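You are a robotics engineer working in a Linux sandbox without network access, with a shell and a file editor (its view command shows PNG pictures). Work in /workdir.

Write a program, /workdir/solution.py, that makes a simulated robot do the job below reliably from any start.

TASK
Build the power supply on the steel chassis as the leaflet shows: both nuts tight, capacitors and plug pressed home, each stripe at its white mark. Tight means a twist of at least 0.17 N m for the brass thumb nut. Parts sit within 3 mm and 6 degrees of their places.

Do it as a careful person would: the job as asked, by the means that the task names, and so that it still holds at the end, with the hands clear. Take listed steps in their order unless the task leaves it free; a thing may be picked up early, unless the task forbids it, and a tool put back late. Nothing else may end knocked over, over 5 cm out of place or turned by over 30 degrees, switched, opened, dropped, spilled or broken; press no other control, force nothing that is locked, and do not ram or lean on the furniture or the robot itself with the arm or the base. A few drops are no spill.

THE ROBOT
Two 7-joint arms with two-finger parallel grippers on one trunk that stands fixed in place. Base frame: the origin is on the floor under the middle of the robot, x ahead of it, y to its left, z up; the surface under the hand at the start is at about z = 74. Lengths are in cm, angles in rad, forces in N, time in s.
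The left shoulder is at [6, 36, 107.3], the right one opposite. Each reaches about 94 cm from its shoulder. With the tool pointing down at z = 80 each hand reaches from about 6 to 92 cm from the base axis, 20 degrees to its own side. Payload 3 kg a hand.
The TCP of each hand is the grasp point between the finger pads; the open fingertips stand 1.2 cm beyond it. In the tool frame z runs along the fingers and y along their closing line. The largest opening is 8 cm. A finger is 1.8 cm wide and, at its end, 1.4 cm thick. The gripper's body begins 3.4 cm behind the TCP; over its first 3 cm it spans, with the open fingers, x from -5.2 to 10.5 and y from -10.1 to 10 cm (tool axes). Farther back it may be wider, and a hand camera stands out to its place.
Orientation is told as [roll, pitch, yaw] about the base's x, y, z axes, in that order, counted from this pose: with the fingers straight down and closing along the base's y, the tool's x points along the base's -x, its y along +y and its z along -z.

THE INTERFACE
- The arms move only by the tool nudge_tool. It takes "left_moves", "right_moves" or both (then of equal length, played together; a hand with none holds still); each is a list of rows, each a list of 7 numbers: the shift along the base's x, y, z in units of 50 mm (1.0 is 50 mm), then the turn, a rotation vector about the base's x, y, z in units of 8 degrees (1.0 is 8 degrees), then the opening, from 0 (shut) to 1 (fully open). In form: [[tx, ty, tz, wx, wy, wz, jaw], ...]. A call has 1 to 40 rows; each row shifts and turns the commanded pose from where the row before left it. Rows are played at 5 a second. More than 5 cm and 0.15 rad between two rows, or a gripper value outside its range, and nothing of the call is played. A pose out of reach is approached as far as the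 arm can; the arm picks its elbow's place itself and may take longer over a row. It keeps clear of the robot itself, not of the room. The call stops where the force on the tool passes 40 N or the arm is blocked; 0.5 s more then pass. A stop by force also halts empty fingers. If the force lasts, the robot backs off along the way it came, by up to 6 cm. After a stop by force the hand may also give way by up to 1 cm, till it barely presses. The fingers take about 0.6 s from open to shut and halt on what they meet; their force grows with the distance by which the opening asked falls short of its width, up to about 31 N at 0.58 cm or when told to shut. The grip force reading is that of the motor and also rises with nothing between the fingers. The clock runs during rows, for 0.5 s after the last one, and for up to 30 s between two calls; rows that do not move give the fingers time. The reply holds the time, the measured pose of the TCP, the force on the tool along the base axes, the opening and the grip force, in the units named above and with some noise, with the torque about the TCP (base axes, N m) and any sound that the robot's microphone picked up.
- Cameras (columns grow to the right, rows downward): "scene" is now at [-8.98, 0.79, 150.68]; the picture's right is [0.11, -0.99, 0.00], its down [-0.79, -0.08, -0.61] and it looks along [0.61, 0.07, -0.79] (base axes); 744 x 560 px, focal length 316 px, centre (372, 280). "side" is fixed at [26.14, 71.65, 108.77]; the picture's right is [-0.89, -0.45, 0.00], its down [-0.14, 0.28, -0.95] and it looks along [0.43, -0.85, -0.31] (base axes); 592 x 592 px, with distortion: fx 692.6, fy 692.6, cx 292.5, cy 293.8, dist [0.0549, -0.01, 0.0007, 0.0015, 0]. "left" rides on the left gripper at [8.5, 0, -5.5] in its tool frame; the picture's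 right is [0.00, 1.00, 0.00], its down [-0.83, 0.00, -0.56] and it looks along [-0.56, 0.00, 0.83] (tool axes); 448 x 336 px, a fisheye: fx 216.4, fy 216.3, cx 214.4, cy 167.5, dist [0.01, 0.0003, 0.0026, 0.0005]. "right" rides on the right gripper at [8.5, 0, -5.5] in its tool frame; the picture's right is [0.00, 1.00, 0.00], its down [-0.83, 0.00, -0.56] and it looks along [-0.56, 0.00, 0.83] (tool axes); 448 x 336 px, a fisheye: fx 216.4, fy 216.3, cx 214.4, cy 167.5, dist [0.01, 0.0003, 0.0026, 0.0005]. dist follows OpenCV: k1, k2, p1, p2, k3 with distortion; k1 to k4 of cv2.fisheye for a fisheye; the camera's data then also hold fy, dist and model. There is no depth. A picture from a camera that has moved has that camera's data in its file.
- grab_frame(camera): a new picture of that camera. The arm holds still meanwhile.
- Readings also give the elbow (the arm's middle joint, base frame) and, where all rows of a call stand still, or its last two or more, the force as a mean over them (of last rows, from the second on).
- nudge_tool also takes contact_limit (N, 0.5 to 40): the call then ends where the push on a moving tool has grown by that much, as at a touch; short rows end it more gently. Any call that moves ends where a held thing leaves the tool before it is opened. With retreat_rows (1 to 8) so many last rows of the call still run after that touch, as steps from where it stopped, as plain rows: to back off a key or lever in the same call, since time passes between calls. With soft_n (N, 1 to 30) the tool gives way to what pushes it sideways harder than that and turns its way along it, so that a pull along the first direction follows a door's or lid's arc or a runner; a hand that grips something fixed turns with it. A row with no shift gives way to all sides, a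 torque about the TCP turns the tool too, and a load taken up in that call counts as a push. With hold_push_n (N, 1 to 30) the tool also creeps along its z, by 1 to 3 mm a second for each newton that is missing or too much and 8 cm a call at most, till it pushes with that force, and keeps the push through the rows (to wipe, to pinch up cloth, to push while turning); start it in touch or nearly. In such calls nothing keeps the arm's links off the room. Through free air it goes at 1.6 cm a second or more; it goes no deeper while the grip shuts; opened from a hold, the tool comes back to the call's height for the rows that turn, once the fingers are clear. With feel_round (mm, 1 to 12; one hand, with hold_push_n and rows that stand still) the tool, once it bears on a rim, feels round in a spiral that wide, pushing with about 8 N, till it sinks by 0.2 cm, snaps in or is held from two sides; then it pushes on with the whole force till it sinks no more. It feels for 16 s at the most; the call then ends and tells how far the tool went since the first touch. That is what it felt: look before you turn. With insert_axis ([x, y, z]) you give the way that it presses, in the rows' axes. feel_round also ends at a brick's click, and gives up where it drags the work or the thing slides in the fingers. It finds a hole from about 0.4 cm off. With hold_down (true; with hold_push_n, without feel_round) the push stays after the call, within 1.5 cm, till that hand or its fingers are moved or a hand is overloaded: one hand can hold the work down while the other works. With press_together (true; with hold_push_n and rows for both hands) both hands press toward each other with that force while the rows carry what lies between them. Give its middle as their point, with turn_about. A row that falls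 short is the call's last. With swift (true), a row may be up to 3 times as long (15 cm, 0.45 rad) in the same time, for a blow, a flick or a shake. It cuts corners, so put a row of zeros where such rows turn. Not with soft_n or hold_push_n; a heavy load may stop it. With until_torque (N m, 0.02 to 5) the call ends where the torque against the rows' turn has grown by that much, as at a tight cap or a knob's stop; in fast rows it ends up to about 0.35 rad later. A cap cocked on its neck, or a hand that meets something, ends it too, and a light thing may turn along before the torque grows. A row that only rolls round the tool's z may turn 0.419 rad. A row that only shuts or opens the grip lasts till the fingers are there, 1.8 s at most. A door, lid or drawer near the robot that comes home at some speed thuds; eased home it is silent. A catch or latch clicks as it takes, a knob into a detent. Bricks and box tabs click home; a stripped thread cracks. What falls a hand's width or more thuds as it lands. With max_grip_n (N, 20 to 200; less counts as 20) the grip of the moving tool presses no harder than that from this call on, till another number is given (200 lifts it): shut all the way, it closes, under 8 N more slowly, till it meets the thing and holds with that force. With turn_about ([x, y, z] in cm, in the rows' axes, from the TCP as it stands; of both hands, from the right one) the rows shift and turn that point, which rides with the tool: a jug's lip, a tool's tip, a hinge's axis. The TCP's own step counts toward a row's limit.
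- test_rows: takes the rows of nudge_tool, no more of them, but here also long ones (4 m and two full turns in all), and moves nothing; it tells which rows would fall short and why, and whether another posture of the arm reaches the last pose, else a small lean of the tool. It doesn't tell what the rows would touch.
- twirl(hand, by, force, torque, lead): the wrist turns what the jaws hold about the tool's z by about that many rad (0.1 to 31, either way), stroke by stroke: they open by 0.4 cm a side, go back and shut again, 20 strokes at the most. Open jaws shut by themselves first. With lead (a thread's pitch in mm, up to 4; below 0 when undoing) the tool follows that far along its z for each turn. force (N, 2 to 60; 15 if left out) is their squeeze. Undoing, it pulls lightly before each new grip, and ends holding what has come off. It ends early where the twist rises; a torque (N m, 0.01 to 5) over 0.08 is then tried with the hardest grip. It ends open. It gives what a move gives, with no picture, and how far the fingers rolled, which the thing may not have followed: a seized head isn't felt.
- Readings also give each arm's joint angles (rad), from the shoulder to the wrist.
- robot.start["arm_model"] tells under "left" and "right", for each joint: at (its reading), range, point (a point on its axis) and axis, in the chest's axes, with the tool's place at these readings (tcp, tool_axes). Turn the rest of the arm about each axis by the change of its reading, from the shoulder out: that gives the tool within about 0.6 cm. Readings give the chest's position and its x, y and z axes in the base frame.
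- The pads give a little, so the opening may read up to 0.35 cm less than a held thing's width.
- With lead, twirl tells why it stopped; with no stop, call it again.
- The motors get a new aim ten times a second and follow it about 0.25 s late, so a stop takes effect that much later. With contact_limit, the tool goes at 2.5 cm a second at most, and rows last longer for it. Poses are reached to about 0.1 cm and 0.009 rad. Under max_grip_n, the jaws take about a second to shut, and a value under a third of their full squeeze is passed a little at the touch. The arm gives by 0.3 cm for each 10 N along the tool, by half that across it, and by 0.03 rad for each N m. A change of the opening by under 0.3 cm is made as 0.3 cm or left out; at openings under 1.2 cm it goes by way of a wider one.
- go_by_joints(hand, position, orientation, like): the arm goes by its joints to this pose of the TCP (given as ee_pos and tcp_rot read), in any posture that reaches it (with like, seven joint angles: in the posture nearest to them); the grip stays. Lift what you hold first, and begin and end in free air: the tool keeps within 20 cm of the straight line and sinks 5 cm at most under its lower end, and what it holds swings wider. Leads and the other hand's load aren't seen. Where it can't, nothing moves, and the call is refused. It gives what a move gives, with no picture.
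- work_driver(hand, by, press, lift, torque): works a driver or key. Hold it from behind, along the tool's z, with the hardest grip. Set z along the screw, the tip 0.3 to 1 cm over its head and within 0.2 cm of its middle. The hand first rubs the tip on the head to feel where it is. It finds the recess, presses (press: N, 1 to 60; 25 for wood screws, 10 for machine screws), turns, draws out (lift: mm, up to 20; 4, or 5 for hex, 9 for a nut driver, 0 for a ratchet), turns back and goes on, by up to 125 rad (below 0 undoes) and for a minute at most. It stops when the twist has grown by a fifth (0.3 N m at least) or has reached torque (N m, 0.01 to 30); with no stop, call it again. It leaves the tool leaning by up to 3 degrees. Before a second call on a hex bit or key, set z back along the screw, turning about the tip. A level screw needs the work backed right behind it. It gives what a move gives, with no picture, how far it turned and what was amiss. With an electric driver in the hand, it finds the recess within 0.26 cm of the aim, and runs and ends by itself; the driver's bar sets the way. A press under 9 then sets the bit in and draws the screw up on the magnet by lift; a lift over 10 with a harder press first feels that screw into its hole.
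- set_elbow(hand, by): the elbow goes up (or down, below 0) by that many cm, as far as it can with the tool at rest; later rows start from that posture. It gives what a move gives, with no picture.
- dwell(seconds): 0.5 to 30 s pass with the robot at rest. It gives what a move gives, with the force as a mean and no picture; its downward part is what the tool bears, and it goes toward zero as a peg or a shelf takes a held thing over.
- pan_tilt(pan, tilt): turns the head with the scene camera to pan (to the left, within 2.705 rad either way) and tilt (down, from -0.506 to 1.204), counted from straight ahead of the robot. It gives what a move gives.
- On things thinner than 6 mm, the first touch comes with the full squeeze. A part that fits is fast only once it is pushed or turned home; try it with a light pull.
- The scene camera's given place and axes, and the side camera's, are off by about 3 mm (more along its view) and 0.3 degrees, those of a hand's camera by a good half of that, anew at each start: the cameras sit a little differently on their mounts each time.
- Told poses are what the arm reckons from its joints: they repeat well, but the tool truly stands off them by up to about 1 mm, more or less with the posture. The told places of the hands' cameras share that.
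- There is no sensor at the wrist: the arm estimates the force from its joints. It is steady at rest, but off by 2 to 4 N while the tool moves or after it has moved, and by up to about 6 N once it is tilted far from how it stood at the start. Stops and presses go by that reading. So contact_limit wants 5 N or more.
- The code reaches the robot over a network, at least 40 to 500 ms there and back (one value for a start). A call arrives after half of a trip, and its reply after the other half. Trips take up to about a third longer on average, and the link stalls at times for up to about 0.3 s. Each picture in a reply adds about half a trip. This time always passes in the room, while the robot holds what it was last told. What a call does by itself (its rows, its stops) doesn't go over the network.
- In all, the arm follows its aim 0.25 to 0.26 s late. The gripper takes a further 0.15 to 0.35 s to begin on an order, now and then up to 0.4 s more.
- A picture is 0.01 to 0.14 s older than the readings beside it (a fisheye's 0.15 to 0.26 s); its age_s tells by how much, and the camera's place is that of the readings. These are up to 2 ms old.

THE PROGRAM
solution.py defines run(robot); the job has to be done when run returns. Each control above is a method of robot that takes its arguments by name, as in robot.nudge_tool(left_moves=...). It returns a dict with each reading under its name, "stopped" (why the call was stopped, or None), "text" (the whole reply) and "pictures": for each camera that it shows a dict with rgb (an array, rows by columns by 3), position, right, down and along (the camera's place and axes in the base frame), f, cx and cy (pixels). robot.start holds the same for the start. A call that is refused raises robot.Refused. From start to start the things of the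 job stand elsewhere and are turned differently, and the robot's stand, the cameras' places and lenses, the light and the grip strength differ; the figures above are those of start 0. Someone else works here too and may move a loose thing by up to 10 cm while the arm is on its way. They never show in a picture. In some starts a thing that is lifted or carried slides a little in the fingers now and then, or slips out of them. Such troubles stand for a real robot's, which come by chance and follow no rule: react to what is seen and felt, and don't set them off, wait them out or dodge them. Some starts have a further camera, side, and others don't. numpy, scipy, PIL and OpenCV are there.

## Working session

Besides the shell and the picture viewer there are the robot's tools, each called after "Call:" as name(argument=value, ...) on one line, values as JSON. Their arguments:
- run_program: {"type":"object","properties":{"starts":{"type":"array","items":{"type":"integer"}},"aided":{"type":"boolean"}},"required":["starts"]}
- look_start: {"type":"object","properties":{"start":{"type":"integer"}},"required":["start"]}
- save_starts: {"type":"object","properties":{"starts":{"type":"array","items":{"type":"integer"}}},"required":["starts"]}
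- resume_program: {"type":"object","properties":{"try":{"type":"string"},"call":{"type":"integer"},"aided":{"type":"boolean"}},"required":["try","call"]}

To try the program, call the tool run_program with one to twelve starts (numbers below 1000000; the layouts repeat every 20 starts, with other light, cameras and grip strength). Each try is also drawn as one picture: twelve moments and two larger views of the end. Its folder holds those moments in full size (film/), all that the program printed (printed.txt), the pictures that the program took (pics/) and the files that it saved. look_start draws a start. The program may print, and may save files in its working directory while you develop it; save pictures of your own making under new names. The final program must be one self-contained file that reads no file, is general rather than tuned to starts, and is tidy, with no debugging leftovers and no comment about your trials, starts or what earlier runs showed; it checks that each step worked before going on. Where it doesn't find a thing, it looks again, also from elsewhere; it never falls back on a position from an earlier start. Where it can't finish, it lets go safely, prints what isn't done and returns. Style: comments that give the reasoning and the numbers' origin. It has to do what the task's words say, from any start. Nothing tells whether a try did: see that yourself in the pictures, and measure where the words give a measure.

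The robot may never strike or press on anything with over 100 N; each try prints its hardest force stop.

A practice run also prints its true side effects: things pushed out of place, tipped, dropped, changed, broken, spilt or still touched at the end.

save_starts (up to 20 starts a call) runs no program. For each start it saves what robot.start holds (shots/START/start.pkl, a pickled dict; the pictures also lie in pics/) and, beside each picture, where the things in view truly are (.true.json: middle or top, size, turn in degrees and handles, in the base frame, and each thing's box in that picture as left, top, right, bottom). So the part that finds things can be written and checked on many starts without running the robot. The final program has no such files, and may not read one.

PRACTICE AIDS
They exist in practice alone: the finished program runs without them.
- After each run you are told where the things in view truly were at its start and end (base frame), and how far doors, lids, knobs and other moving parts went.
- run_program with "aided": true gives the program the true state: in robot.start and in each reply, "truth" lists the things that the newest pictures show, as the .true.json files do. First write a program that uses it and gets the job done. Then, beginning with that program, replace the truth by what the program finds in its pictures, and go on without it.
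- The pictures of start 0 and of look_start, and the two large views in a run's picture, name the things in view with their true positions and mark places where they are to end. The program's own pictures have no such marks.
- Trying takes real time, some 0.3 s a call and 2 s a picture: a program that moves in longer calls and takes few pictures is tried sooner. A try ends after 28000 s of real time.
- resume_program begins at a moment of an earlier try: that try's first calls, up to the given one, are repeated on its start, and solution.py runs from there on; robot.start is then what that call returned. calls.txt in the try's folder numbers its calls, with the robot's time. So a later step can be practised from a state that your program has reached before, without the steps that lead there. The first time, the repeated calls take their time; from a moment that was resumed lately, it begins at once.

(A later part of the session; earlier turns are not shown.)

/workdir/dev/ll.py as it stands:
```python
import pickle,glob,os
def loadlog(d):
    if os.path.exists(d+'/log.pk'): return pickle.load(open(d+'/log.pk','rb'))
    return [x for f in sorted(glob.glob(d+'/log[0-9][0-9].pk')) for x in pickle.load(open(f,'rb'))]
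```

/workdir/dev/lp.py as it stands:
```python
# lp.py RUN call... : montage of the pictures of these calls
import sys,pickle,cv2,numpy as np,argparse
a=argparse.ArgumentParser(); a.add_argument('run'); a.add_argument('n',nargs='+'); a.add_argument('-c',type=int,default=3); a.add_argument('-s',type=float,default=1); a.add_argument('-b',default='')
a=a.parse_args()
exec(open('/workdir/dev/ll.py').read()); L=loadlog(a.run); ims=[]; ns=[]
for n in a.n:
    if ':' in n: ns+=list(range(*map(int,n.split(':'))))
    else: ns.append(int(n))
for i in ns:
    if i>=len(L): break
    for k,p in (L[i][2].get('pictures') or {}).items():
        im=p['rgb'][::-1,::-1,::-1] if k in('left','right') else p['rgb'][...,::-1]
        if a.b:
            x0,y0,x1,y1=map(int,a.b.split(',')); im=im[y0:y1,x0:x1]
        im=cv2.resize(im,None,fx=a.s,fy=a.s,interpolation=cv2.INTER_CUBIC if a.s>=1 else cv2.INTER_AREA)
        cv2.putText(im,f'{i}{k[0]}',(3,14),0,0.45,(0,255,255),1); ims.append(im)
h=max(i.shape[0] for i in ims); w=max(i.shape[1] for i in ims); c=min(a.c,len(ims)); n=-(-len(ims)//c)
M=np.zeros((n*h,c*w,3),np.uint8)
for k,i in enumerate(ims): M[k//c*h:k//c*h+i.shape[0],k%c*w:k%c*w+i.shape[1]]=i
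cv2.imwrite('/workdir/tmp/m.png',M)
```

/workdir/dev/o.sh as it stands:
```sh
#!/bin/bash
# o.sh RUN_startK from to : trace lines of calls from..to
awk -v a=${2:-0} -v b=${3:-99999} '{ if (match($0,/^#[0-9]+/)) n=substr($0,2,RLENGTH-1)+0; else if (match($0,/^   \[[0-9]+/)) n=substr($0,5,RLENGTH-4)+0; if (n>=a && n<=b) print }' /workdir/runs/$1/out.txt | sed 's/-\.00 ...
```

Call:
run_program(starts=[25,26,27,29,30,32,33,34,36,41], aided=true)

```text
start 25: the program ran to its end; ended at 1445 s after 727 calls; force stops 0; side effects: none; picture: runs/021_start25/film.png
truly, at the start (base frame, cm): steel chassis middle [51.4, 4.7, 77.1], turned -169.0 degrees; rubber disc middle [40.2, 27.4, 76.3], turned 82.0 degrees; rubber disc middle [47.2, 26.4, 76.3], turned 82.0 degrees; steel disc middle [54.1, 25.5, 76.3], turned 82.0 degrees; ring transformer middle [37.2, -10.6, 75.5], turned -161.0 degrees; finned heat sink middle [28.8, 17.8, 75.0], turned 111.0 degrees; square rectifier middle [61.6, -7.9, 74.9], turned 91.0 degrees; brass thumb nut middle [30.8, -0.7, 75.2], turned -65.0 degrees; brass thumb nut middle [38.1, -30.1, 75.2], turned -15.0 degrees; blue capacitor middle [55.1, -10.3, 75.5], turned 101.0 degrees; blue capacitor middle [49.7, -28.5, 75.5], turned -140.0 degrees; orange terminal plug middle [43.5, -20.5, 75.9], turned 90.0 degrees; peg board middle [47.2, 26.4, 75.3], turned -98.0 degrees; capacitor block middle [49.3, -20.5, 74.7], turned -90.0 degrees; brown mailer right inner wall middle [42.5, 42.1, 74.1], turned to 0.0 degrees (shut 90.0, open 0.0); brown mailer right lid wing middle [61.5, 52.1, 74.1], turned to 0.0 degrees (shut 90.0, open 0.0)
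truly, at the end (base frame, cm): steel chassis middle [51.2, 4.6, 77.1], turned -168.0 degrees; rubber disc middle [58.4, 6.1, 79.0], turned 65.0 degrees; rubber disc middle [58.4, 6.1, 75.7], turned 63.0 degrees; steel disc middle [58.4, 6.1, 79.3], turned 80.0 degrees; ring transformer middle [58.4, 6.1, 77.4], turned -134.0 degrees; finned heat sink middle [50.6, 4.5, 76.6], turned 12.0 degrees; square rectifier middle [50.6, 4.5, 76.8], turned 102.0 degrees; brass thumb nut middle [50.6, 4.5, 77.9], turned -91.0 degrees; brass thumb nut middle [58.4, 6.1, 80.7], turned -20.0 degrees; blue capacitor middle [43.2, 3.6, 78.4], turned 12.0 degrees; blue capacitor middle [44.0, -0.4, 78.2], turned 12.0 degrees; orange terminal plug middle [42.5, 7.2, 77.3], turned 12.0 degrees; brown mailer front wall middle [33.0, 63.0, 74.1], turned to -0.0 degrees (shut 90.0, open 0.0); red banana lead middle [38.5, -55.2, 74.3]; brown mailer right front ear middle [33.1, 51.4, 74.1], turned to -0.0 degrees (shut 90.0, open 0.0); brown mailer middle [42.5, 63.0, 74.1], turned -90.0 degrees
truly, parts that move: brown mailer right inner wall turns from 90 (shut) to 0 (open) degrees: 0 at the start, 0 to 0 on the way, 0 at the end; brown mailer right lid wing turns from 90 (shut) to 0 (open) degrees: 0 at the start, 0 to 0 on the way, 0 at the end; brown mailer front wall turns from 90 (shut) to 0 (open) degrees: -0 at the start, -0 to -0 on the way, -0 at the end; brown mailer right front ear turns from 90 (shut) to 0 (open) degrees: -0 at the start, -0 to -0 on the way, -0 at the end; brown mailer right outer wall turns from 90 (shut) to 0 (open) degrees: -0 at the start, -0 to -0 on the way, -0 at the end; brown mailer right wall top turns from 90 (shut) to 0 (open) degrees: 0 at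 the start, 0 to 0 on the way, 0 at the end

start 26: the program ran to its end; ended at 1298 s after 653 calls; force stops 0; side effects: none; picture: runs/021_start26/film.png
truly, at the start (base frame, cm): steel chassis middle [56.5, 12.5, 77.1], turned -15.0 degrees; rubber disc middle [47.3, 28.0, 76.3], turned 87.0 degrees; rubber disc middle [54.3, 27.6, 76.3], turned 87.0 degrees; steel disc middle [61.3, 27.3, 76.3], turned 87.0 degrees; ring transformer middle [52.1, -2.1, 75.5], turned 34.0 degrees; finned heat sink middle [62.8, -8.4, 75.0], turned -58.0 degrees; square rectifier middle [34.7, -19.7, 74.9], turned -79.0 degrees; brass thumb nut middle [39.7, -0.6, 75.2], turned 79.0 degrees; brass thumb nut middle [35.2, -5.7, 75.2], turned 129.0 degrees; blue capacitor middle [60.7, -20.1, 77.2], turned 89.0 degrees; blue capacitor middle [54.7, -20.0, 77.2], turned 89.0 degrees; orange terminal plug middle [49.7, -9.7, 74.7], turned -117.0 degrees; peg board middle [54.3, 27.6, 75.3], turned -93.0 degrees; capacitor block middle [54.7, -20.0, 74.7], turned -91.0 degrees; blue banana plug middle [55.7, -35.6, 74.6], turned 90.0 degrees; brown mailer right inner wall middle [47.5, 47.1, 74.1], turned to 0.0 degrees (shut 90.0, open 0.0)
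truly, at the end (base frame, cm): steel chassis middle [56.0, 12.9, 77.1], turned -15.0 degrees; rubber disc middle [48.9, 14.9, 75.7], turned 72.0 degrees; rubber disc middle [48.9, 14.8, 79.0], turned 71.0 degrees; steel disc middle [48.9, 14.8, 79.3], turned 71.0 degrees; ring transformer middle [48.9, 14.8, 77.4], turned 48.0 degrees; finned heat sink middle [56.6, 12.7, 76.6], turned -16.0 degrees; square rectifier middle [56.6, 12.7, 76.8], turned -15.0 degrees; brass thumb nut middle [56.5, 12.7, 77.9], turned 76.0 degrees; brass thumb nut middle [48.8, 14.8, 80.7], turned 125.0 degrees; blue capacitor middle [64.6, 14.1, 78.2], turned 165.0 degrees; blue capacitor middle [63.5, 10.3, 78.2], turned 165.0 degrees; orange terminal plug middle [62.6, 6.6, 77.0], turned 165.0 degrees; brown mailer right front ear middle [38.1, 56.4, 74.1], turned to -0.0 degrees (shut 90.0, open 0.0); brown mailer front wall middle [38.0, 68.0, 74.1], turned to -0.0 degrees (shut 90.0, open 0.0); red banana lead middle [43.5, -50.2, 74.3]; brown mailer right outer wall middle [47.5, 55.0, 74.1], turned to -0.0 degrees (shut 90.0, open 0.0)
truly, parts that move: brown mailer right inner wall turns from 90 (shut) to 0 (open) degrees: 0 at the start, 0 to 0 on the way, 0 at the end; brown mailer right front ear turns from 90 (shut) to 0 (open) degrees: -0 at the start, -0 to -0 on the way, -0 at the end; brown mailer front wall turns from 90 (shut) to 0 (open) degrees: -0 at the start, -0 to -0 on the way, -0 at the end; brown mailer right outer wall turns from 90 (shut) to 0 (open) degrees: -0 at the start, -0 to -0 on the way, -0 at the end; brown mailer right wall top turns from 90 (shut) to 0 (open) degrees: 0 at the start, 0 to 0 on the way, 0 at the end

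start 27: the program ran to its end; ended at 1552 s after 765 calls; force stops 0; side effects: none; picture: runs/021_start27/film.png
truly, at the start (base frame, cm): steel chassis middle [57.3, 0.0, 77.1], turned -90.0 degrees; rubber disc middle [43.0, 21.2, 76.3], turned 95.0 degrees; rubber disc middle [50.0, 21.8, 76.3], turned 95.0 degrees; steel disc middle [57.0, 22.5, 76.3], turned 95.0 degrees; ring transformer middle [45.8, -9.6, 75.5], turned -16.0 degrees; finned heat sink middle [48.0, -32.0, 75.0], turned -52.0 degrees; square rectifier middle [68.9, -10.1, 74.9], turned -115.0 degrees; brass thumb nut middle [40.4, -20.0, 75.2], turned 51.0 degrees; brass thumb nut middle [41.1, -28.7, 75.2], turned 25.0 degrees; blue capacitor middle [70.6, -26.9, 75.5], turned 177.0 degrees; blue capacitor middle [58.2, -30.8, 75.5], turned -139.0 degrees; orange terminal plug middle [49.1, -18.9, 75.9], turned 95.0 degrees; peg board middle [50.0, 21.8, 75.3], turned -85.0 degrees; capacitor block middle [54.9, -18.4, 74.7], turned -85.0 degrees; blue banana lead middle [48.5, -43.2, 74.3]; blue banana plug middle [60.7, -40.6, 74.6], turned 90.0 degrees
truly, at the end (base frame, cm): steel chassis middle [56.7, 0.0, 77.1], turned -90.0 degrees; rubber disc middle [56.6, 7.3, 79.0], turned 96.0 degrees; rubber disc middle [56.6, 7.4, 75.7], turned 66.0 degrees; steel disc middle [56.6, 7.3, 79.3], turned 81.0 degrees; ring transformer middle [56.7, 7.4, 77.4], turned 29.0 degrees; finned heat sink middle [56.8, -0.7, 76.6], turned -90.0 degrees; square rectifier middle [56.8, -0.7, 76.8], turned 0.0 degrees; brass thumb nut middle [56.7, -0.6, 77.9], turned 17.0 degrees; brass thumb nut middle [56.7, 7.4, 80.7], turned 22.0 degrees; blue capacitor middle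 [60.3, -8.0, 78.2], turned 90.0 degrees; blue capacitor middle [56.3, -8.0, 78.2], turned 90.0 degrees; orange terminal plug middle [52.5, -8.0, 77.0], turned 90.0 degrees; brown mailer front wall middle [43.0, 63.0, 74.1], turned to -0.0 degrees (shut 90.0, open 0.0); brown mailer right front ear middle [43.1, 51.4, 74.1], turned to -0.0 degrees (shut 90.0, open 0.0); red banana lead middle [48.5, -55.2, 74.3]; brown mailer left front ear middle [43.1, 74.6, 74.1], turned to -0.0 degrees (shut 90.0, open 0.0)
truly, parts that move: brown mailer front wall turns from 90 (shut) to 0 (open) degrees: -0 at the start, -0 to -0 on the way, -0 at the end; brown mailer right front ear turns from 90 (shut) to 0 (open) degrees: -0 at the start, -0 to -0 on the way, -0 at the end; brown mailer left front ear turns from 90 (shut) to 0 (open) degrees: -0 at the start, -0 to -0 on the way, -0 at the end; brown mailer right inner wall turns from 90 (shut) to 0 (open) degrees: 0 at the start, 0 to 0 on the way, 0 at the end; brown mailer right wall top turns from 90 (shut) to 0 (open) degrees: 0 at the start, 0 to 0 on the way, 0 at the end; brown mailer right outer wall turns from 90 (shut) to 0 (open) degrees: -0 at the start, -0 to -0 on the way, -0 at the end

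start 29: the program ran to its end; ended at 1708 s after 890 calls; force stops 0; side effects: none; picture: runs/021_start29/film.png
truly, at the start (base frame, cm): steel chassis middle [47.3, -5.0, 77.1], turned -90.0 degrees; rubber disc middle [41.9, 15.7, 76.3], turned 121.0 degrees; rubber disc middle [47.9, 19.3, 76.3], turned 121.0 degrees; steel disc middle [53.9, 22.9, 76.3], turned 121.0 degrees; ring transformer middle [32.0, 4.7, 75.5], turned 89.0 degrees; finned heat sink middle [33.3, -6.7, 75.0], turned -145.0 degrees; square rectifier middle [58.4, -14.6, 74.9], turned -161.0 degrees; brass thumb nut middle [33.0, -21.9, 75.2], turned -165.0 degrees; brass thumb nut middle [38.1, -19.4, 75.2], turned 86.0 degrees; blue capacitor middle [61.0, -35.6, 75.5], turned 80.0 degrees; blue capacitor middle [50.9, -35.4, 75.5], turned -139.0 degrees; orange terminal plug middle [38.1, -34.2, 74.7], turned -125.0 degrees; peg board middle [47.9, 19.3, 75.3], turned -59.0 degrees; leaflet middle [73.2, -4.5, 87.3], turned -90.0 degrees; capacitor block middle [49.3, -25.5, 74.7], turned -90.0 degrees; blue banana plug middle [50.7, -45.6, 74.6], turned 90.0 degrees
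truly, at the end (base frame, cm): steel chassis middle [47.1, -4.9, 77.1], turned -90.0 degrees; rubber disc middle [47.0, 2.6, 75.7], turned 122.0 degrees; rubber disc middle [47.0, 2.5, 79.0], turned 121.0 degrees; steel disc middle [47.0, 2.5, 79.3], turned 88.0 degrees; ring transformer middle [47.0, 2.6, 77.4], turned 74.0 degrees; finned heat sink middle [47.0, -5.5, 76.6], turned -89.0 degrees; square rectifier middle [47.0, -5.4, 76.8], turned -89.0 degrees; brass thumb nut middle [47.0, 2.5, 80.7], turned 179.0 degrees; brass thumb nut middle [47.1, -5.5, 77.9], turned 72.0 degrees; blue capacitor middle [46.6, -12.9, 78.2], turned 90.0 degrees; blue capacitor middle [50.7, -12.8, 78.2], turned 90.0 degrees; orange terminal plug middle [42.8, -12.9, 77.0], turned 90.0 degrees; brown mailer front wall middle [33.0, 58.0, 74.1], turned to -0.0 degrees (shut 90.0, open 0.0); red banana lead middle [38.5, -60.2, 74.3]; brown mailer left front ear middle [33.1, 69.7, 74.1], turned to -0.0 degrees (shut 90.0, open 0.0); brown mailer middle [42.5, 58.0, 74.1], turned -90.0 degrees
truly, parts that move: brown mailer front wall turns from 90 (shut) to 0 (open) degrees: -0 at the start, -0 to -0 on the way, -0 at the end; brown mailer left front ear turns from 90 (shut) to 0 (open) degrees: -0 at the start, -0 to -0 on the way, -0 at the end; brown mailer right front ear turns from 90 (shut) to 0 (open) degrees: -0 at the start, -0 to -0 on the way, -0 at the end; brown mailer right inner wall turns from 90 (shut) to 0 (open) degrees: 0 at the start, 0 to 0 on the way, 0 at the end; brown mailer right wall top turns from 90 (shut) to 0 (open) degrees: 0 at the start, 0 to 0 on the way, 0 at the end; brown mailer right outer wall turns from 90 (shut) to 0 (open) degrees: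 -0 at the start, -0 to -0 on the way, -0 at the end; brown mailer right back ear turns from 90 (shut) to 0 (open) degrees: 0 at the start, 0 to 0 on the way, 0 at the end

start 30: the program ran to its end; ended at 2174 s after 983 calls; force stops 0; side effects: none; picture: runs/021_start30/film.png
truly, at the start (base frame, cm): steel chassis middle [62.1, -2.2, 77.1], turned -94.0 degrees; rubber disc middle [50.6, 21.6, 76.3], turned 89.0 degrees; rubber disc middle [57.6, 21.5, 76.3], turned 89.0 degrees; steel disc middle [64.6, 21.4, 76.3], turned 89.0 degrees; ring transformer middle [44.8, 31.3, 75.5], turned 126.0 degrees; finned heat sink middle [47.4, 0.1, 75.0], turned 165.0 degrees; square rectifier middle [48.8, 12.7, 74.9], turned -31.0 degrees; brass thumb nut middle [38.8, -16.3, 75.2], turned 42.0 degrees; brass thumb nut middle [47.4, -27.5, 75.2], turned 132.0 degrees; blue capacitor middle [63.6, -26.2, 75.5], turned 21.0 degrees; blue capacitor middle [52.1, -19.1, 77.2], turned 89.0 degrees; orange terminal plug middle [57.2, -25.6, 74.7], turned -16.0 degrees; capacitor block middle [52.1, -19.1, 74.7], turned -91.0 degrees; blue banana plug middle [60.7, -40.6, 74.6], turned 90.0 degrees; blue banana plug middle [60.7, -45.8, 74.6], turned 90.0 degrees; peg board middle [57.6, 21.5, 75.3], turned -91.0 degrees
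truly, at the end (base frame, cm): steel chassis middle [61.8, -2.3, 77.1], turned -94.0 degrees; rubber disc middle [62.5, 5.1, 79.0], turned 85.0 degrees; rubber disc middle [62.4, 5.1, 75.7], turned 70.0 degrees; steel disc middle [62.4, 5.1, 79.3], turned 84.0 degrees; ring transformer middle [62.4, 5.1, 77.4], turned 106.0 degrees; finned heat sink middle [61.8, -2.9, 76.6], turned 85.0 degrees; square rectifier middle [61.8, -2.9, 76.8], turned -4.0 degrees; brass thumb nut middle [61.8, -2.9, 77.9], turned 62.0 degrees; brass thumb nut middle [62.4, 5.1, 80.7], turned 134.0 degrees; blue capacitor middle [64.7, -10.5, 78.2], turned 86.0 degrees; blue capacitor middle [60.8, -10.2, 78.2], turned 86.0 degrees; orange terminal plug middle [57.0, -9.9, 77.0], turned 86.0 degrees; brown mailer front wall middle [43.0, 63.0, 74.1], turned to -0.0 degrees (shut 90.0, open 0.0); brown mailer right front ear middle [43.1, 51.4, 74.1], turned to -0.0 degrees (shut 90.0, open 0.0); red banana lead middle [48.5, -55.2, 74.3]; brown mailer left front ear middle [43.1, 74.7, 74.1], turned to -0.0 degrees (shut 90.0, open 0.0)
truly, parts that move: brown mailer front wall turns from 90 (shut) to 0 (open) degrees: -0 at the start, -0 to -0 on the way, -0 at the end; brown mailer right front ear turns from 90 (shut) to 0 (open) degrees: -0 at the start, -0 to -0 on the way, -0 at the end; brown mailer left front ear turns from 90 (shut) to 0 (open) degrees: -0 at the start, -0 to -0 on the way, -0 at the end; brown mailer right inner wall turns from 90 (shut) to 0 (open) degrees: 0 at the start, 0 to 0 on the way, 0 at the end; brown mailer right wall top turns from 90 (shut) to 0 (open) degrees: 0 at the start, 0 to 0 on the way, 0 at the end; brown mailer right outer wall turns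 from 90 (shut) to 0 (open) degrees: -0 at the start, -0 to -0 on the way, -0 at the end

start 32: the program ran to its end; ended at 1480 s after 779 calls; force stops 0; side effects: none; picture: runs/021_start32/film.png
truly, at the start (base frame, cm): steel chassis middle [55.7, 3.8, 77.1], turned 21.0 degrees; rubber disc middle [48.2, 30.2, 76.3], turned 73.0 degrees; rubber disc middle [54.9, 28.2, 76.3], turned 73.0 degrees; steel disc middle [61.6, 26.1, 76.3], turned 73.0 degrees; ring transformer middle [36.0, 21.9, 75.5], turned -80.0 degrees; finned heat sink middle [36.2, 7.4, 75.0], turned 50.0 degrees; square rectifier middle [37.8, -26.0, 74.9], turned 1.0 degrees; brass thumb nut middle [38.7, -4.5, 75.2], turned -178.0 degrees; brass thumb nut middle [39.0, -15.0, 75.2], turned -6.0 degrees; blue capacitor middle [53.9, -22.7, 75.5], turned -155.0 degrees; blue capacitor middle [52.9, -14.6, 77.2], turned 86.0 degrees; orange terminal plug middle [43.3, -23.7, 74.7], turned 5.0 degrees; peg board middle [54.9, 28.2, 75.3], turned -107.0 degrees; blue banana plug middle [55.7, -35.6, 74.6], turned 90.0 degrees; capacitor block middle [52.9, -14.6, 74.7], turned -94.0 degrees; blue banana plug middle [55.7, -40.8, 74.6], turned 90.0 degrees
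truly, at the end (base frame, cm): steel chassis middle [55.4, 4.1, 77.1], turned 20.0 degrees; rubber disc middle [48.5, 1.5, 79.0], turned 33.0 degrees; rubber disc middle [48.5, 1.5, 75.7], turned 33.0 degrees; steel disc middle [48.4, 1.6, 79.3], turned 48.0 degrees; ring transformer middle [48.4, 1.5, 77.4], turned -90.0 degrees; finned heat sink middle [56.0, 4.3, 76.6], turned 20.0 degrees; square rectifier middle [55.9, 4.3, 76.8], turned -70.0 degrees; brass thumb nut middle [55.9, 4.3, 77.9], turned 177.0 degrees; brass thumb nut middle [48.4, 1.5, 80.7], turned -34.0 degrees; blue capacitor middle [61.7, 10.0, 78.2], turned -160.0 degrees; blue capacitor middle [63.1, 6.3, 78.2], turned -160.0 degrees; orange terminal plug middle [64.4, 2.7, 77.0], turned -160.0 degrees; brown mailer right front ear middle [38.1, 56.4, 74.1], turned to -0.0 degrees (shut 90.0, open 0.0); brown mailer front wall middle [38.0, 68.0, 74.1], turned to -0.0 degrees (shut 90.0, open 0.0); red banana lead middle [43.5, -50.2, 74.3]; brown mailer right outer wall middle [47.5, 55.0, 74.1], turned to -0.0 degrees (shut 90.0, open 0.0)
truly, parts that move: brown mailer right front ear turns from 90 (shut) to 0 (open) degrees: -0 at the start, -0 to -0 on the way, -0 at the end; brown mailer front wall turns from 90 (shut) to 0 (open) degrees: -0 at the start, -0 to -0 on the way, -0 at the end; brown mailer right outer wall turns from 90 (shut) to 0 (open) degrees: -0 at the start, -0 to -0 on the way, -0 at the end; brown mailer right inner wall turns from 90 (shut) to 0 (open) degrees: 0 at the start, 0 to 0 on the way, 0 at the end; brown mailer right wall top turns from 90 (shut) to 0 (open) degrees: 0 at the start, 0 to 0 on the way, 0 at the end

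start 33: the program ran to its end; ended at 1230 s after 536 calls; force stops 0; side effects: none; picture: runs/021_start33/film.png
truly, at the start (base frame, cm): steel chassis middle [56.4, -2.2, 77.1], turned -173.0 degrees; rubber disc middle [37.1, 26.3, 76.3], turned 77.0 degrees; rubber disc middle [43.9, 24.7, 76.3], turned 77.0 degrees; steel disc middle [50.7, 23.1, 76.3], turned 77.0 degrees; ring transformer middle [45.4, 11.0, 75.5], turned -167.0 degrees; finned heat sink middle [37.1, -0.6, 75.0], turned -101.0 degrees; square rectifier middle [37.4, -9.4, 74.9], turned -119.0 degrees; brass thumb nut middle [44.2, -15.2, 75.2], turned -149.0 degrees; brass thumb nut middle [38.5, -18.1, 75.2], turned -112.0 degrees; blue capacitor middle [62.8, -16.1, 77.2], turned 97.0 degrees; blue capacitor middle [61.2, -27.9, 75.5], turned 171.0 degrees; orange terminal plug middle [48.2, -28.4, 74.7], turned -68.0 degrees; blue banana plug middle [55.7, -40.6, 74.6], turned 90.0 degrees; blue banana plug middle [55.7, -45.8, 74.6], turned 90.0 degrees; capacitor block middle [56.9, -16.8, 74.7], turned -83.0 degrees; peg board middle [43.9, 24.7, 75.3], turned -103.0 degrees
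truly, at the end (base frame, cm): steel chassis middle [56.3, -2.2, 77.1], turned -173.0 degrees; rubber disc middle [63.7, -1.3, 79.0], turned 39.0 degrees; rubber disc middle [63.7, -1.3, 75.7], turned 69.0 degrees; steel disc middle [63.7, -1.3, 79.3], turned 69.0 degrees; ring transformer middle [63.7, -1.3, 77.4], turned -159.0 degrees; finned heat sink middle [55.7, -2.3, 76.6], turned -173.0 degrees; square rectifier middle [55.8, -2.3, 76.8], turned -173.0 degrees; brass thumb nut middle [49.7, -13.8, 75.2], turned 170.0 degrees; brass thumb nut middle [55.7, -2.3, 77.9], turned -150.0 degrees; blue capacitor middle [62.9, -16.1, 77.2], turned 97.0 degrees; blue capacitor middle [61.2, -27.9, 75.5], turned 171.0 degrees; orange terminal plug middle [48.2, -28.4, 74.7], turned -68.0 degrees; brown mailer front wall middle [38.0, 63.0, 74.1], turned to -0.0 degrees (shut 90.0, open 0.0); brown mailer right front ear middle [38.1, 51.4, 74.1], turned to -0.0 degrees (shut 90.0, open 0.0); red banana lead middle [43.5, -55.2, 74.3]; brown mailer left front ear middle [38.1, 74.6, 74.1], turned to -0.0 degrees (shut 90.0, open 0.0)
truly, parts that move: brown mailer front wall turns from 90 (shut) to 0 (open) degrees: -0 at the start, -0 to -0 on the way, -0 at the end; brown mailer right front ear turns from 90 (shut) to 0 (open) degrees: -0 at the start, -0 to -0 on the way, -0 at the end; brown mailer left front ear turns from 90 (shut) to 0 (open) degrees: -0 at the start, -0 to -0 on the way, -0 at the end; brown mailer right inner wall turns from 90 (shut) to 0 (open) degrees: 0 at the start, 0 to 0 on the way, 0 at the end; brown mailer right wall top turns from 90 (shut) to 0 (open) degrees: 0 at the start, 0 to 0 on the way, 0 at the end; brown mailer right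 back ear turns from 90 (shut) to 0 (open) degrees: 0 at the start, 0 to 0 on the way, 0 at the end; brown mailer right outer wall turns from 90 (shut) to 0 (open) degrees: -0 at the start, -0 to -0 on the way, -0 at the end

start 34: the program ran to its end; ended at 1823 s after 851 calls; force stops 0; side effects: none; picture: runs/021_start34/film.png
truly, at the start (base frame, cm): steel chassis middle [59.3, -7.3, 77.1], turned -1.0 degrees; rubber disc middle [59.6, 19.6, 76.3], turned 115.0 degrees; rubber disc middle [65.9, 22.6, 76.3], turned 115.0 degrees; steel disc middle [72.3, 25.5, 76.3], turned 115.0 degrees; ring transformer middle [48.2, 7.3, 75.5], turned 115.0 degrees; finned heat sink middle [42.0, -28.6, 75.0], turned -109.0 degrees; square rectifier middle [42.9, -2.9, 74.9], turned -115.0 degrees; brass thumb nut middle [41.8, -18.7, 75.2], turned 40.0 degrees; brass thumb nut middle [48.1, -22.1, 75.2], turned -167.0 degrees; blue capacitor middle [65.8, -29.6, 75.5], turned -92.0 degrees; blue capacitor middle [49.3, -30.9, 75.5], turned 115.0 degrees; orange terminal plug middle [54.8, -20.7, 75.9], turned 100.0 degrees; blue banana plug middle [60.7, -40.6, 74.6], turned 90.0 degrees; blue banana lead middle [48.5, -43.2, 74.3]; capacitor block middle [60.5, -19.7, 74.7], turned -80.0 degrees; blue banana plug middle [60.7, -45.8, 74.6], turned 90.0 degrees
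truly, at the end (base frame, cm): steel chassis middle [59.2, -7.4, 77.1], turned -1.0 degrees; rubber disc middle [51.8, -7.3, 75.7], turned 113.0 degrees; rubber disc middle [51.9, -7.3, 79.0], turned 54.0 degrees; steel disc middle [51.9, -7.2, 79.3], turned 83.0 degrees; ring transformer middle [51.8, -7.2, 77.4], turned 113.0 degrees; finned heat sink middle [59.9, -7.4, 76.6], turned 179.0 degrees; square rectifier middle [59.9, -7.4, 76.8], turned -91.0 degrees; brass thumb nut middle [51.8, -7.2, 80.7], turned 16.0 degrees; brass thumb nut middle [59.8, -7.4, 77.9], turned 177.0 degrees; blue capacitor middle [67.2, -8.0, 78.2], turned 179.0 degrees; blue capacitor middle [67.3, -4.1, 78.2], turned 179.0 degrees; orange terminal plug middle [67.2, -11.9, 77.0], turned 179.0 degrees; brown mailer front wall middle [43.0, 63.0, 74.1], turned to -0.0 degrees (shut 90.0, open 0.0); brown mailer right front ear middle [43.1, 51.4, 74.1], turned to -0.0 degrees (shut 90.0, open 0.0); red banana lead middle [48.5, -55.2, 74.3]; brown mailer left front ear middle [43.1, 74.6, 74.1], turned to -0.0 degrees (shut 90.0, open 0.0)
truly, parts that move: brown mailer front wall turns from 90 (shut) to 0 (open) degrees: -0 at the start, -0 to -0 on the way, -0 at the end; brown mailer right front ear turns from 90 (shut) to 0 (open) degrees: -0 at the start, -0 to -0 on the way, -0 at the end; brown mailer left front ear turns from 90 (shut) to 0 (open) degrees: -0 at the start, -0 to -0 on the way, -0 at the end; brown mailer right inner wall turns from 90 (shut) to 0 (open) degrees: 0 at the start, 0 to 0 on the way, 0 at the end; brown mailer right wall top turns from 90 (shut) to 0 (open) degrees: 0 at the start, 0 to 0 on the way, 0 at the end; brown mailer right outer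 wall turns from 90 (shut) to 0 (open) degrees: -0 at the start, -0 to -0 on the way, -0 at the end; brown mailer right back ear turns from 90 (shut) to 0 (open) degrees: 0 at the start, 0 to 0 on the way, 0 at the end; brown mailer right lid wing turns from 90 (shut) to 0 (open) degrees: 0 at the start, 0 to 0 on the way, 0 at the end

start 36: the program ran to its end; ended at 1615 s after 789 calls; force stops 0; side effects: none; picture: runs/021_start36/film.png
truly, at the start (base frame, cm): steel chassis middle [59.8, 3.6, 77.1], turned 108.0 degrees; rubber disc middle [52.5, 23.2, 76.3], turned 107.0 degrees; rubber disc middle [59.2, 25.2, 76.3], turned 107.0 degrees; steel disc middle [65.9, 27.3, 76.3], turned 107.0 degrees; ring transformer middle [40.8, 24.3, 75.5], turned 18.0 degrees; finned heat sink middle [45.7, 3.3, 75.0], turned -10.0 degrees; square rectifier middle [51.0, -32.1, 74.9], turned -60.0 degrees; brass thumb nut middle [44.4, -4.3, 75.2], turned -124.0 degrees; brass thumb nut middle [45.4, -28.3, 75.2], turned 81.0 degrees; blue capacitor middle [66.5, -18.4, 77.2], turned 101.0 degrees; blue capacitor middle [60.6, -19.6, 77.2], turned 101.0 degrees; orange terminal plug middle [41.9, -19.5, 74.7], turned -124.0 degrees; peg board middle [59.2, 25.2, 75.3], turned -73.0 degrees; capacitor block middle [60.6, -19.6, 74.7], turned -79.0 degrees; brown mailer right inner wall middle [52.5, 42.1, 74.1], turned to 0.0 degrees (shut 90.0, open 0.0); brown mailer right wall top middle [52.5, 46.0, 74.1], turned to 0.0 degrees (shut 90.0, open 0.0)
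truly, at the end (base frame, cm): steel chassis middle [59.6, 3.6, 77.1], turned 108.0 degrees; rubber disc middle [61.9, -3.4, 75.7], turned 65.0 degrees; rubber disc middle [61.9, -3.5, 79.0], turned 65.0 degrees; steel disc middle [62.0, -3.5, 79.3], turned 80.0 degrees; ring transformer middle [61.9, -3.4, 77.4], turned -99.0 degrees; finned heat sink middle [59.5, 4.2, 76.6], turned -72.0 degrees; square rectifier middle [59.4, 4.2, 76.8], turned -72.0 degrees; brass thumb nut middle [59.4, 4.1, 77.9], turned -155.0 degrees; brass thumb nut middle [61.9, -3.5, 80.7], turned 71.0 degrees; blue capacitor middle [57.6, 11.3, 78.2], turned -72.0 degrees; blue capacitor middle [53.8, 10.1, 78.2], turned -72.0 degrees; orange terminal plug middle [61.3, 12.5, 77.0], turned -72.0 degrees; brown mailer front wall middle [43.0, 63.0, 74.1], turned to -0.0 degrees (shut 90.0, open 0.0); brown mailer right front ear middle [43.1, 51.4, 74.1], turned to -0.0 degrees (shut 90.0, open 0.0); red banana lead middle [48.5, -55.2, 74.3]; brown mailer left front ear middle [43.1, 74.7, 74.1], turned to -0.0 degrees (shut 90.0, open 0.0)
truly, parts that move: brown mailer right inner wall turns from 90 (shut) to 0 (open) degrees: 0 at the start, 0 to 0 on the way, 0 at the end; brown mailer right wall top turns from 90 (shut) to 0 (open) degrees: 0 at the start, 0 to 0 on the way, 0 at the end; brown mailer front wall turns from 90 (shut) to 0 (open) degrees: -0 at the start, -0 to -0 on the way, -0 at the end; brown mailer right front ear turns from 90 (shut) to 0 (open) degrees: -0 at the start, -0 to -0 on the way, -0 at the end; brown mailer left front ear turns from 90 (shut) to 0 (open) degrees: -0 at the start, -0 to -0 on the way, -0 at the end; brown mailer right outer wall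 turns from 90 (shut) to 0 (open) degrees: -0 at the start, -0 to -0 on the way, -0 at the end; brown mailer right back ear turns from 90 (shut) to 0 (open) degrees: 0 at the start, 0 to 0 on the way, 0 at the end

start 41: the program ran to its end; ended at 2761 s after 1172 calls; force stops 0; side effects: none; picture: runs/021_start41/film.png
truly, at the start (base frame, cm): steel chassis middle [58.7, -3.3, 77.1], turned -99.0 degrees; rubber disc middle [50.2, 21.0, 76.3], turned 81.0 degrees; rubber disc middle [57.1, 19.9, 76.3], turned 81.0 degrees; steel disc middle [64.0, 18.8, 76.3], turned 81.0 degrees; ring transformer middle [41.2, 16.4, 75.5], turned -178.0 degrees; finned heat sink middle [41.5, -8.7, 75.0], turned -37.0 degrees; square rectifier middle [43.2, -16.4, 74.9], turned -65.0 degrees; brass thumb nut middle [38.7, -21.3, 75.2], turned 95.0 degrees; brass thumb nut middle [40.1, -27.7, 75.2], turned -154.0 degrees; blue capacitor middle [53.4, -34.2, 75.5], turned -135.0 degrees; blue capacitor middle [60.0, -24.2, 77.2], turned 86.0 degrees; orange terminal plug middle [47.7, -25.2, 74.7], turned 173.0 degrees; peg board middle [57.1, 19.9, 75.3], turned -99.0 degrees; leaflet middle [80.9, 0.1, 87.3], turned -93.0 degrees; brown mailer right inner wall middle [52.5, 37.1, 74.1], turned to 0.0 degrees (shut 90.0, open 0.0); brown mailer right wall top middle [52.5, 41.0, 74.1], turned to 0.0 degrees (shut 90.0, open 0.0)
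truly, at the end (base frame, cm): steel chassis middle [58.4, -3.4, 77.1], turned -100.0 degrees; rubber disc middle [59.7, 3.9, 79.0], turned 71.0 degrees; rubber disc middle [59.7, 4.0, 75.7], turned 56.0 degrees; steel disc middle [59.7, 3.9, 79.3], turned 70.0 degrees; ring transformer middle [59.7, 4.0, 77.4], turned -173.0 degrees; finned heat sink middle [58.3, -3.9, 76.6], turned -100.0 degrees; square rectifier middle [58.3, -4.0, 76.8], turned -101.0 degrees; brass thumb nut middle [58.3, -4.0, 77.9], turned 65.0 degrees; brass thumb nut middle [59.7, 3.9, 80.7], turned -174.0 degrees; blue capacitor middle [56.6, -11.2, 78.2], turned 80.0 degrees; blue capacitor middle [60.5, -11.9, 78.2], turned 80.0 degrees; orange terminal plug middle [52.8, -10.5, 77.0], turned 80.0 degrees; brown mailer front wall middle [43.0, 58.0, 74.1], turned to -0.0 degrees (shut 90.0, open 0.0); brown mailer left front ear middle [43.1, 69.7, 74.1], turned to -0.0 degrees (shut 90.0, open 0.0); red banana lead middle [48.5, -60.2, 74.3]; brown mailer right front ear middle [43.1, 46.4, 74.1], turned to -0.0 degrees (shut 90.0, open 0.0)
truly, parts that move: brown mailer right inner wall turns from 90 (shut) to 0 (open) degrees: 0 at the start, 0 to 0 on the way, 0 at the end; brown mailer right wall top turns from 90 (shut) to 0 (open) degrees: 0 at the start, 0 to 0 on the way, 0 at the end; brown mailer front wall turns from 90 (shut) to 0 (open) degrees: -0 at the start, -0 to -0 on the way, -0 at the end; brown mailer left front ear turns from 90 (shut) to 0 (open) degrees: -0 at the start, -0 to -0 on the way, -0 at the end; brown mailer right front ear turns from 90 (shut) to 0 (open) degrees: -0 at the start, -0 to -0 on the way, -0 at the end; brown mailer right outer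 wall turns from 90 (shut) to 0 (open) degrees: -0 at the start, -0 to -0 on the way, -0 at the end; brown mailer right back ear turns from 90 (shut) to 0 (open) degrees: 0 at the start, 0 to 0 on the way, 0 at the end; brown mailer right lid wing turns from 90 (shut) to 0 (open) degrees: 0 at the start, 0 to 0 on the way, 0 at the end
```

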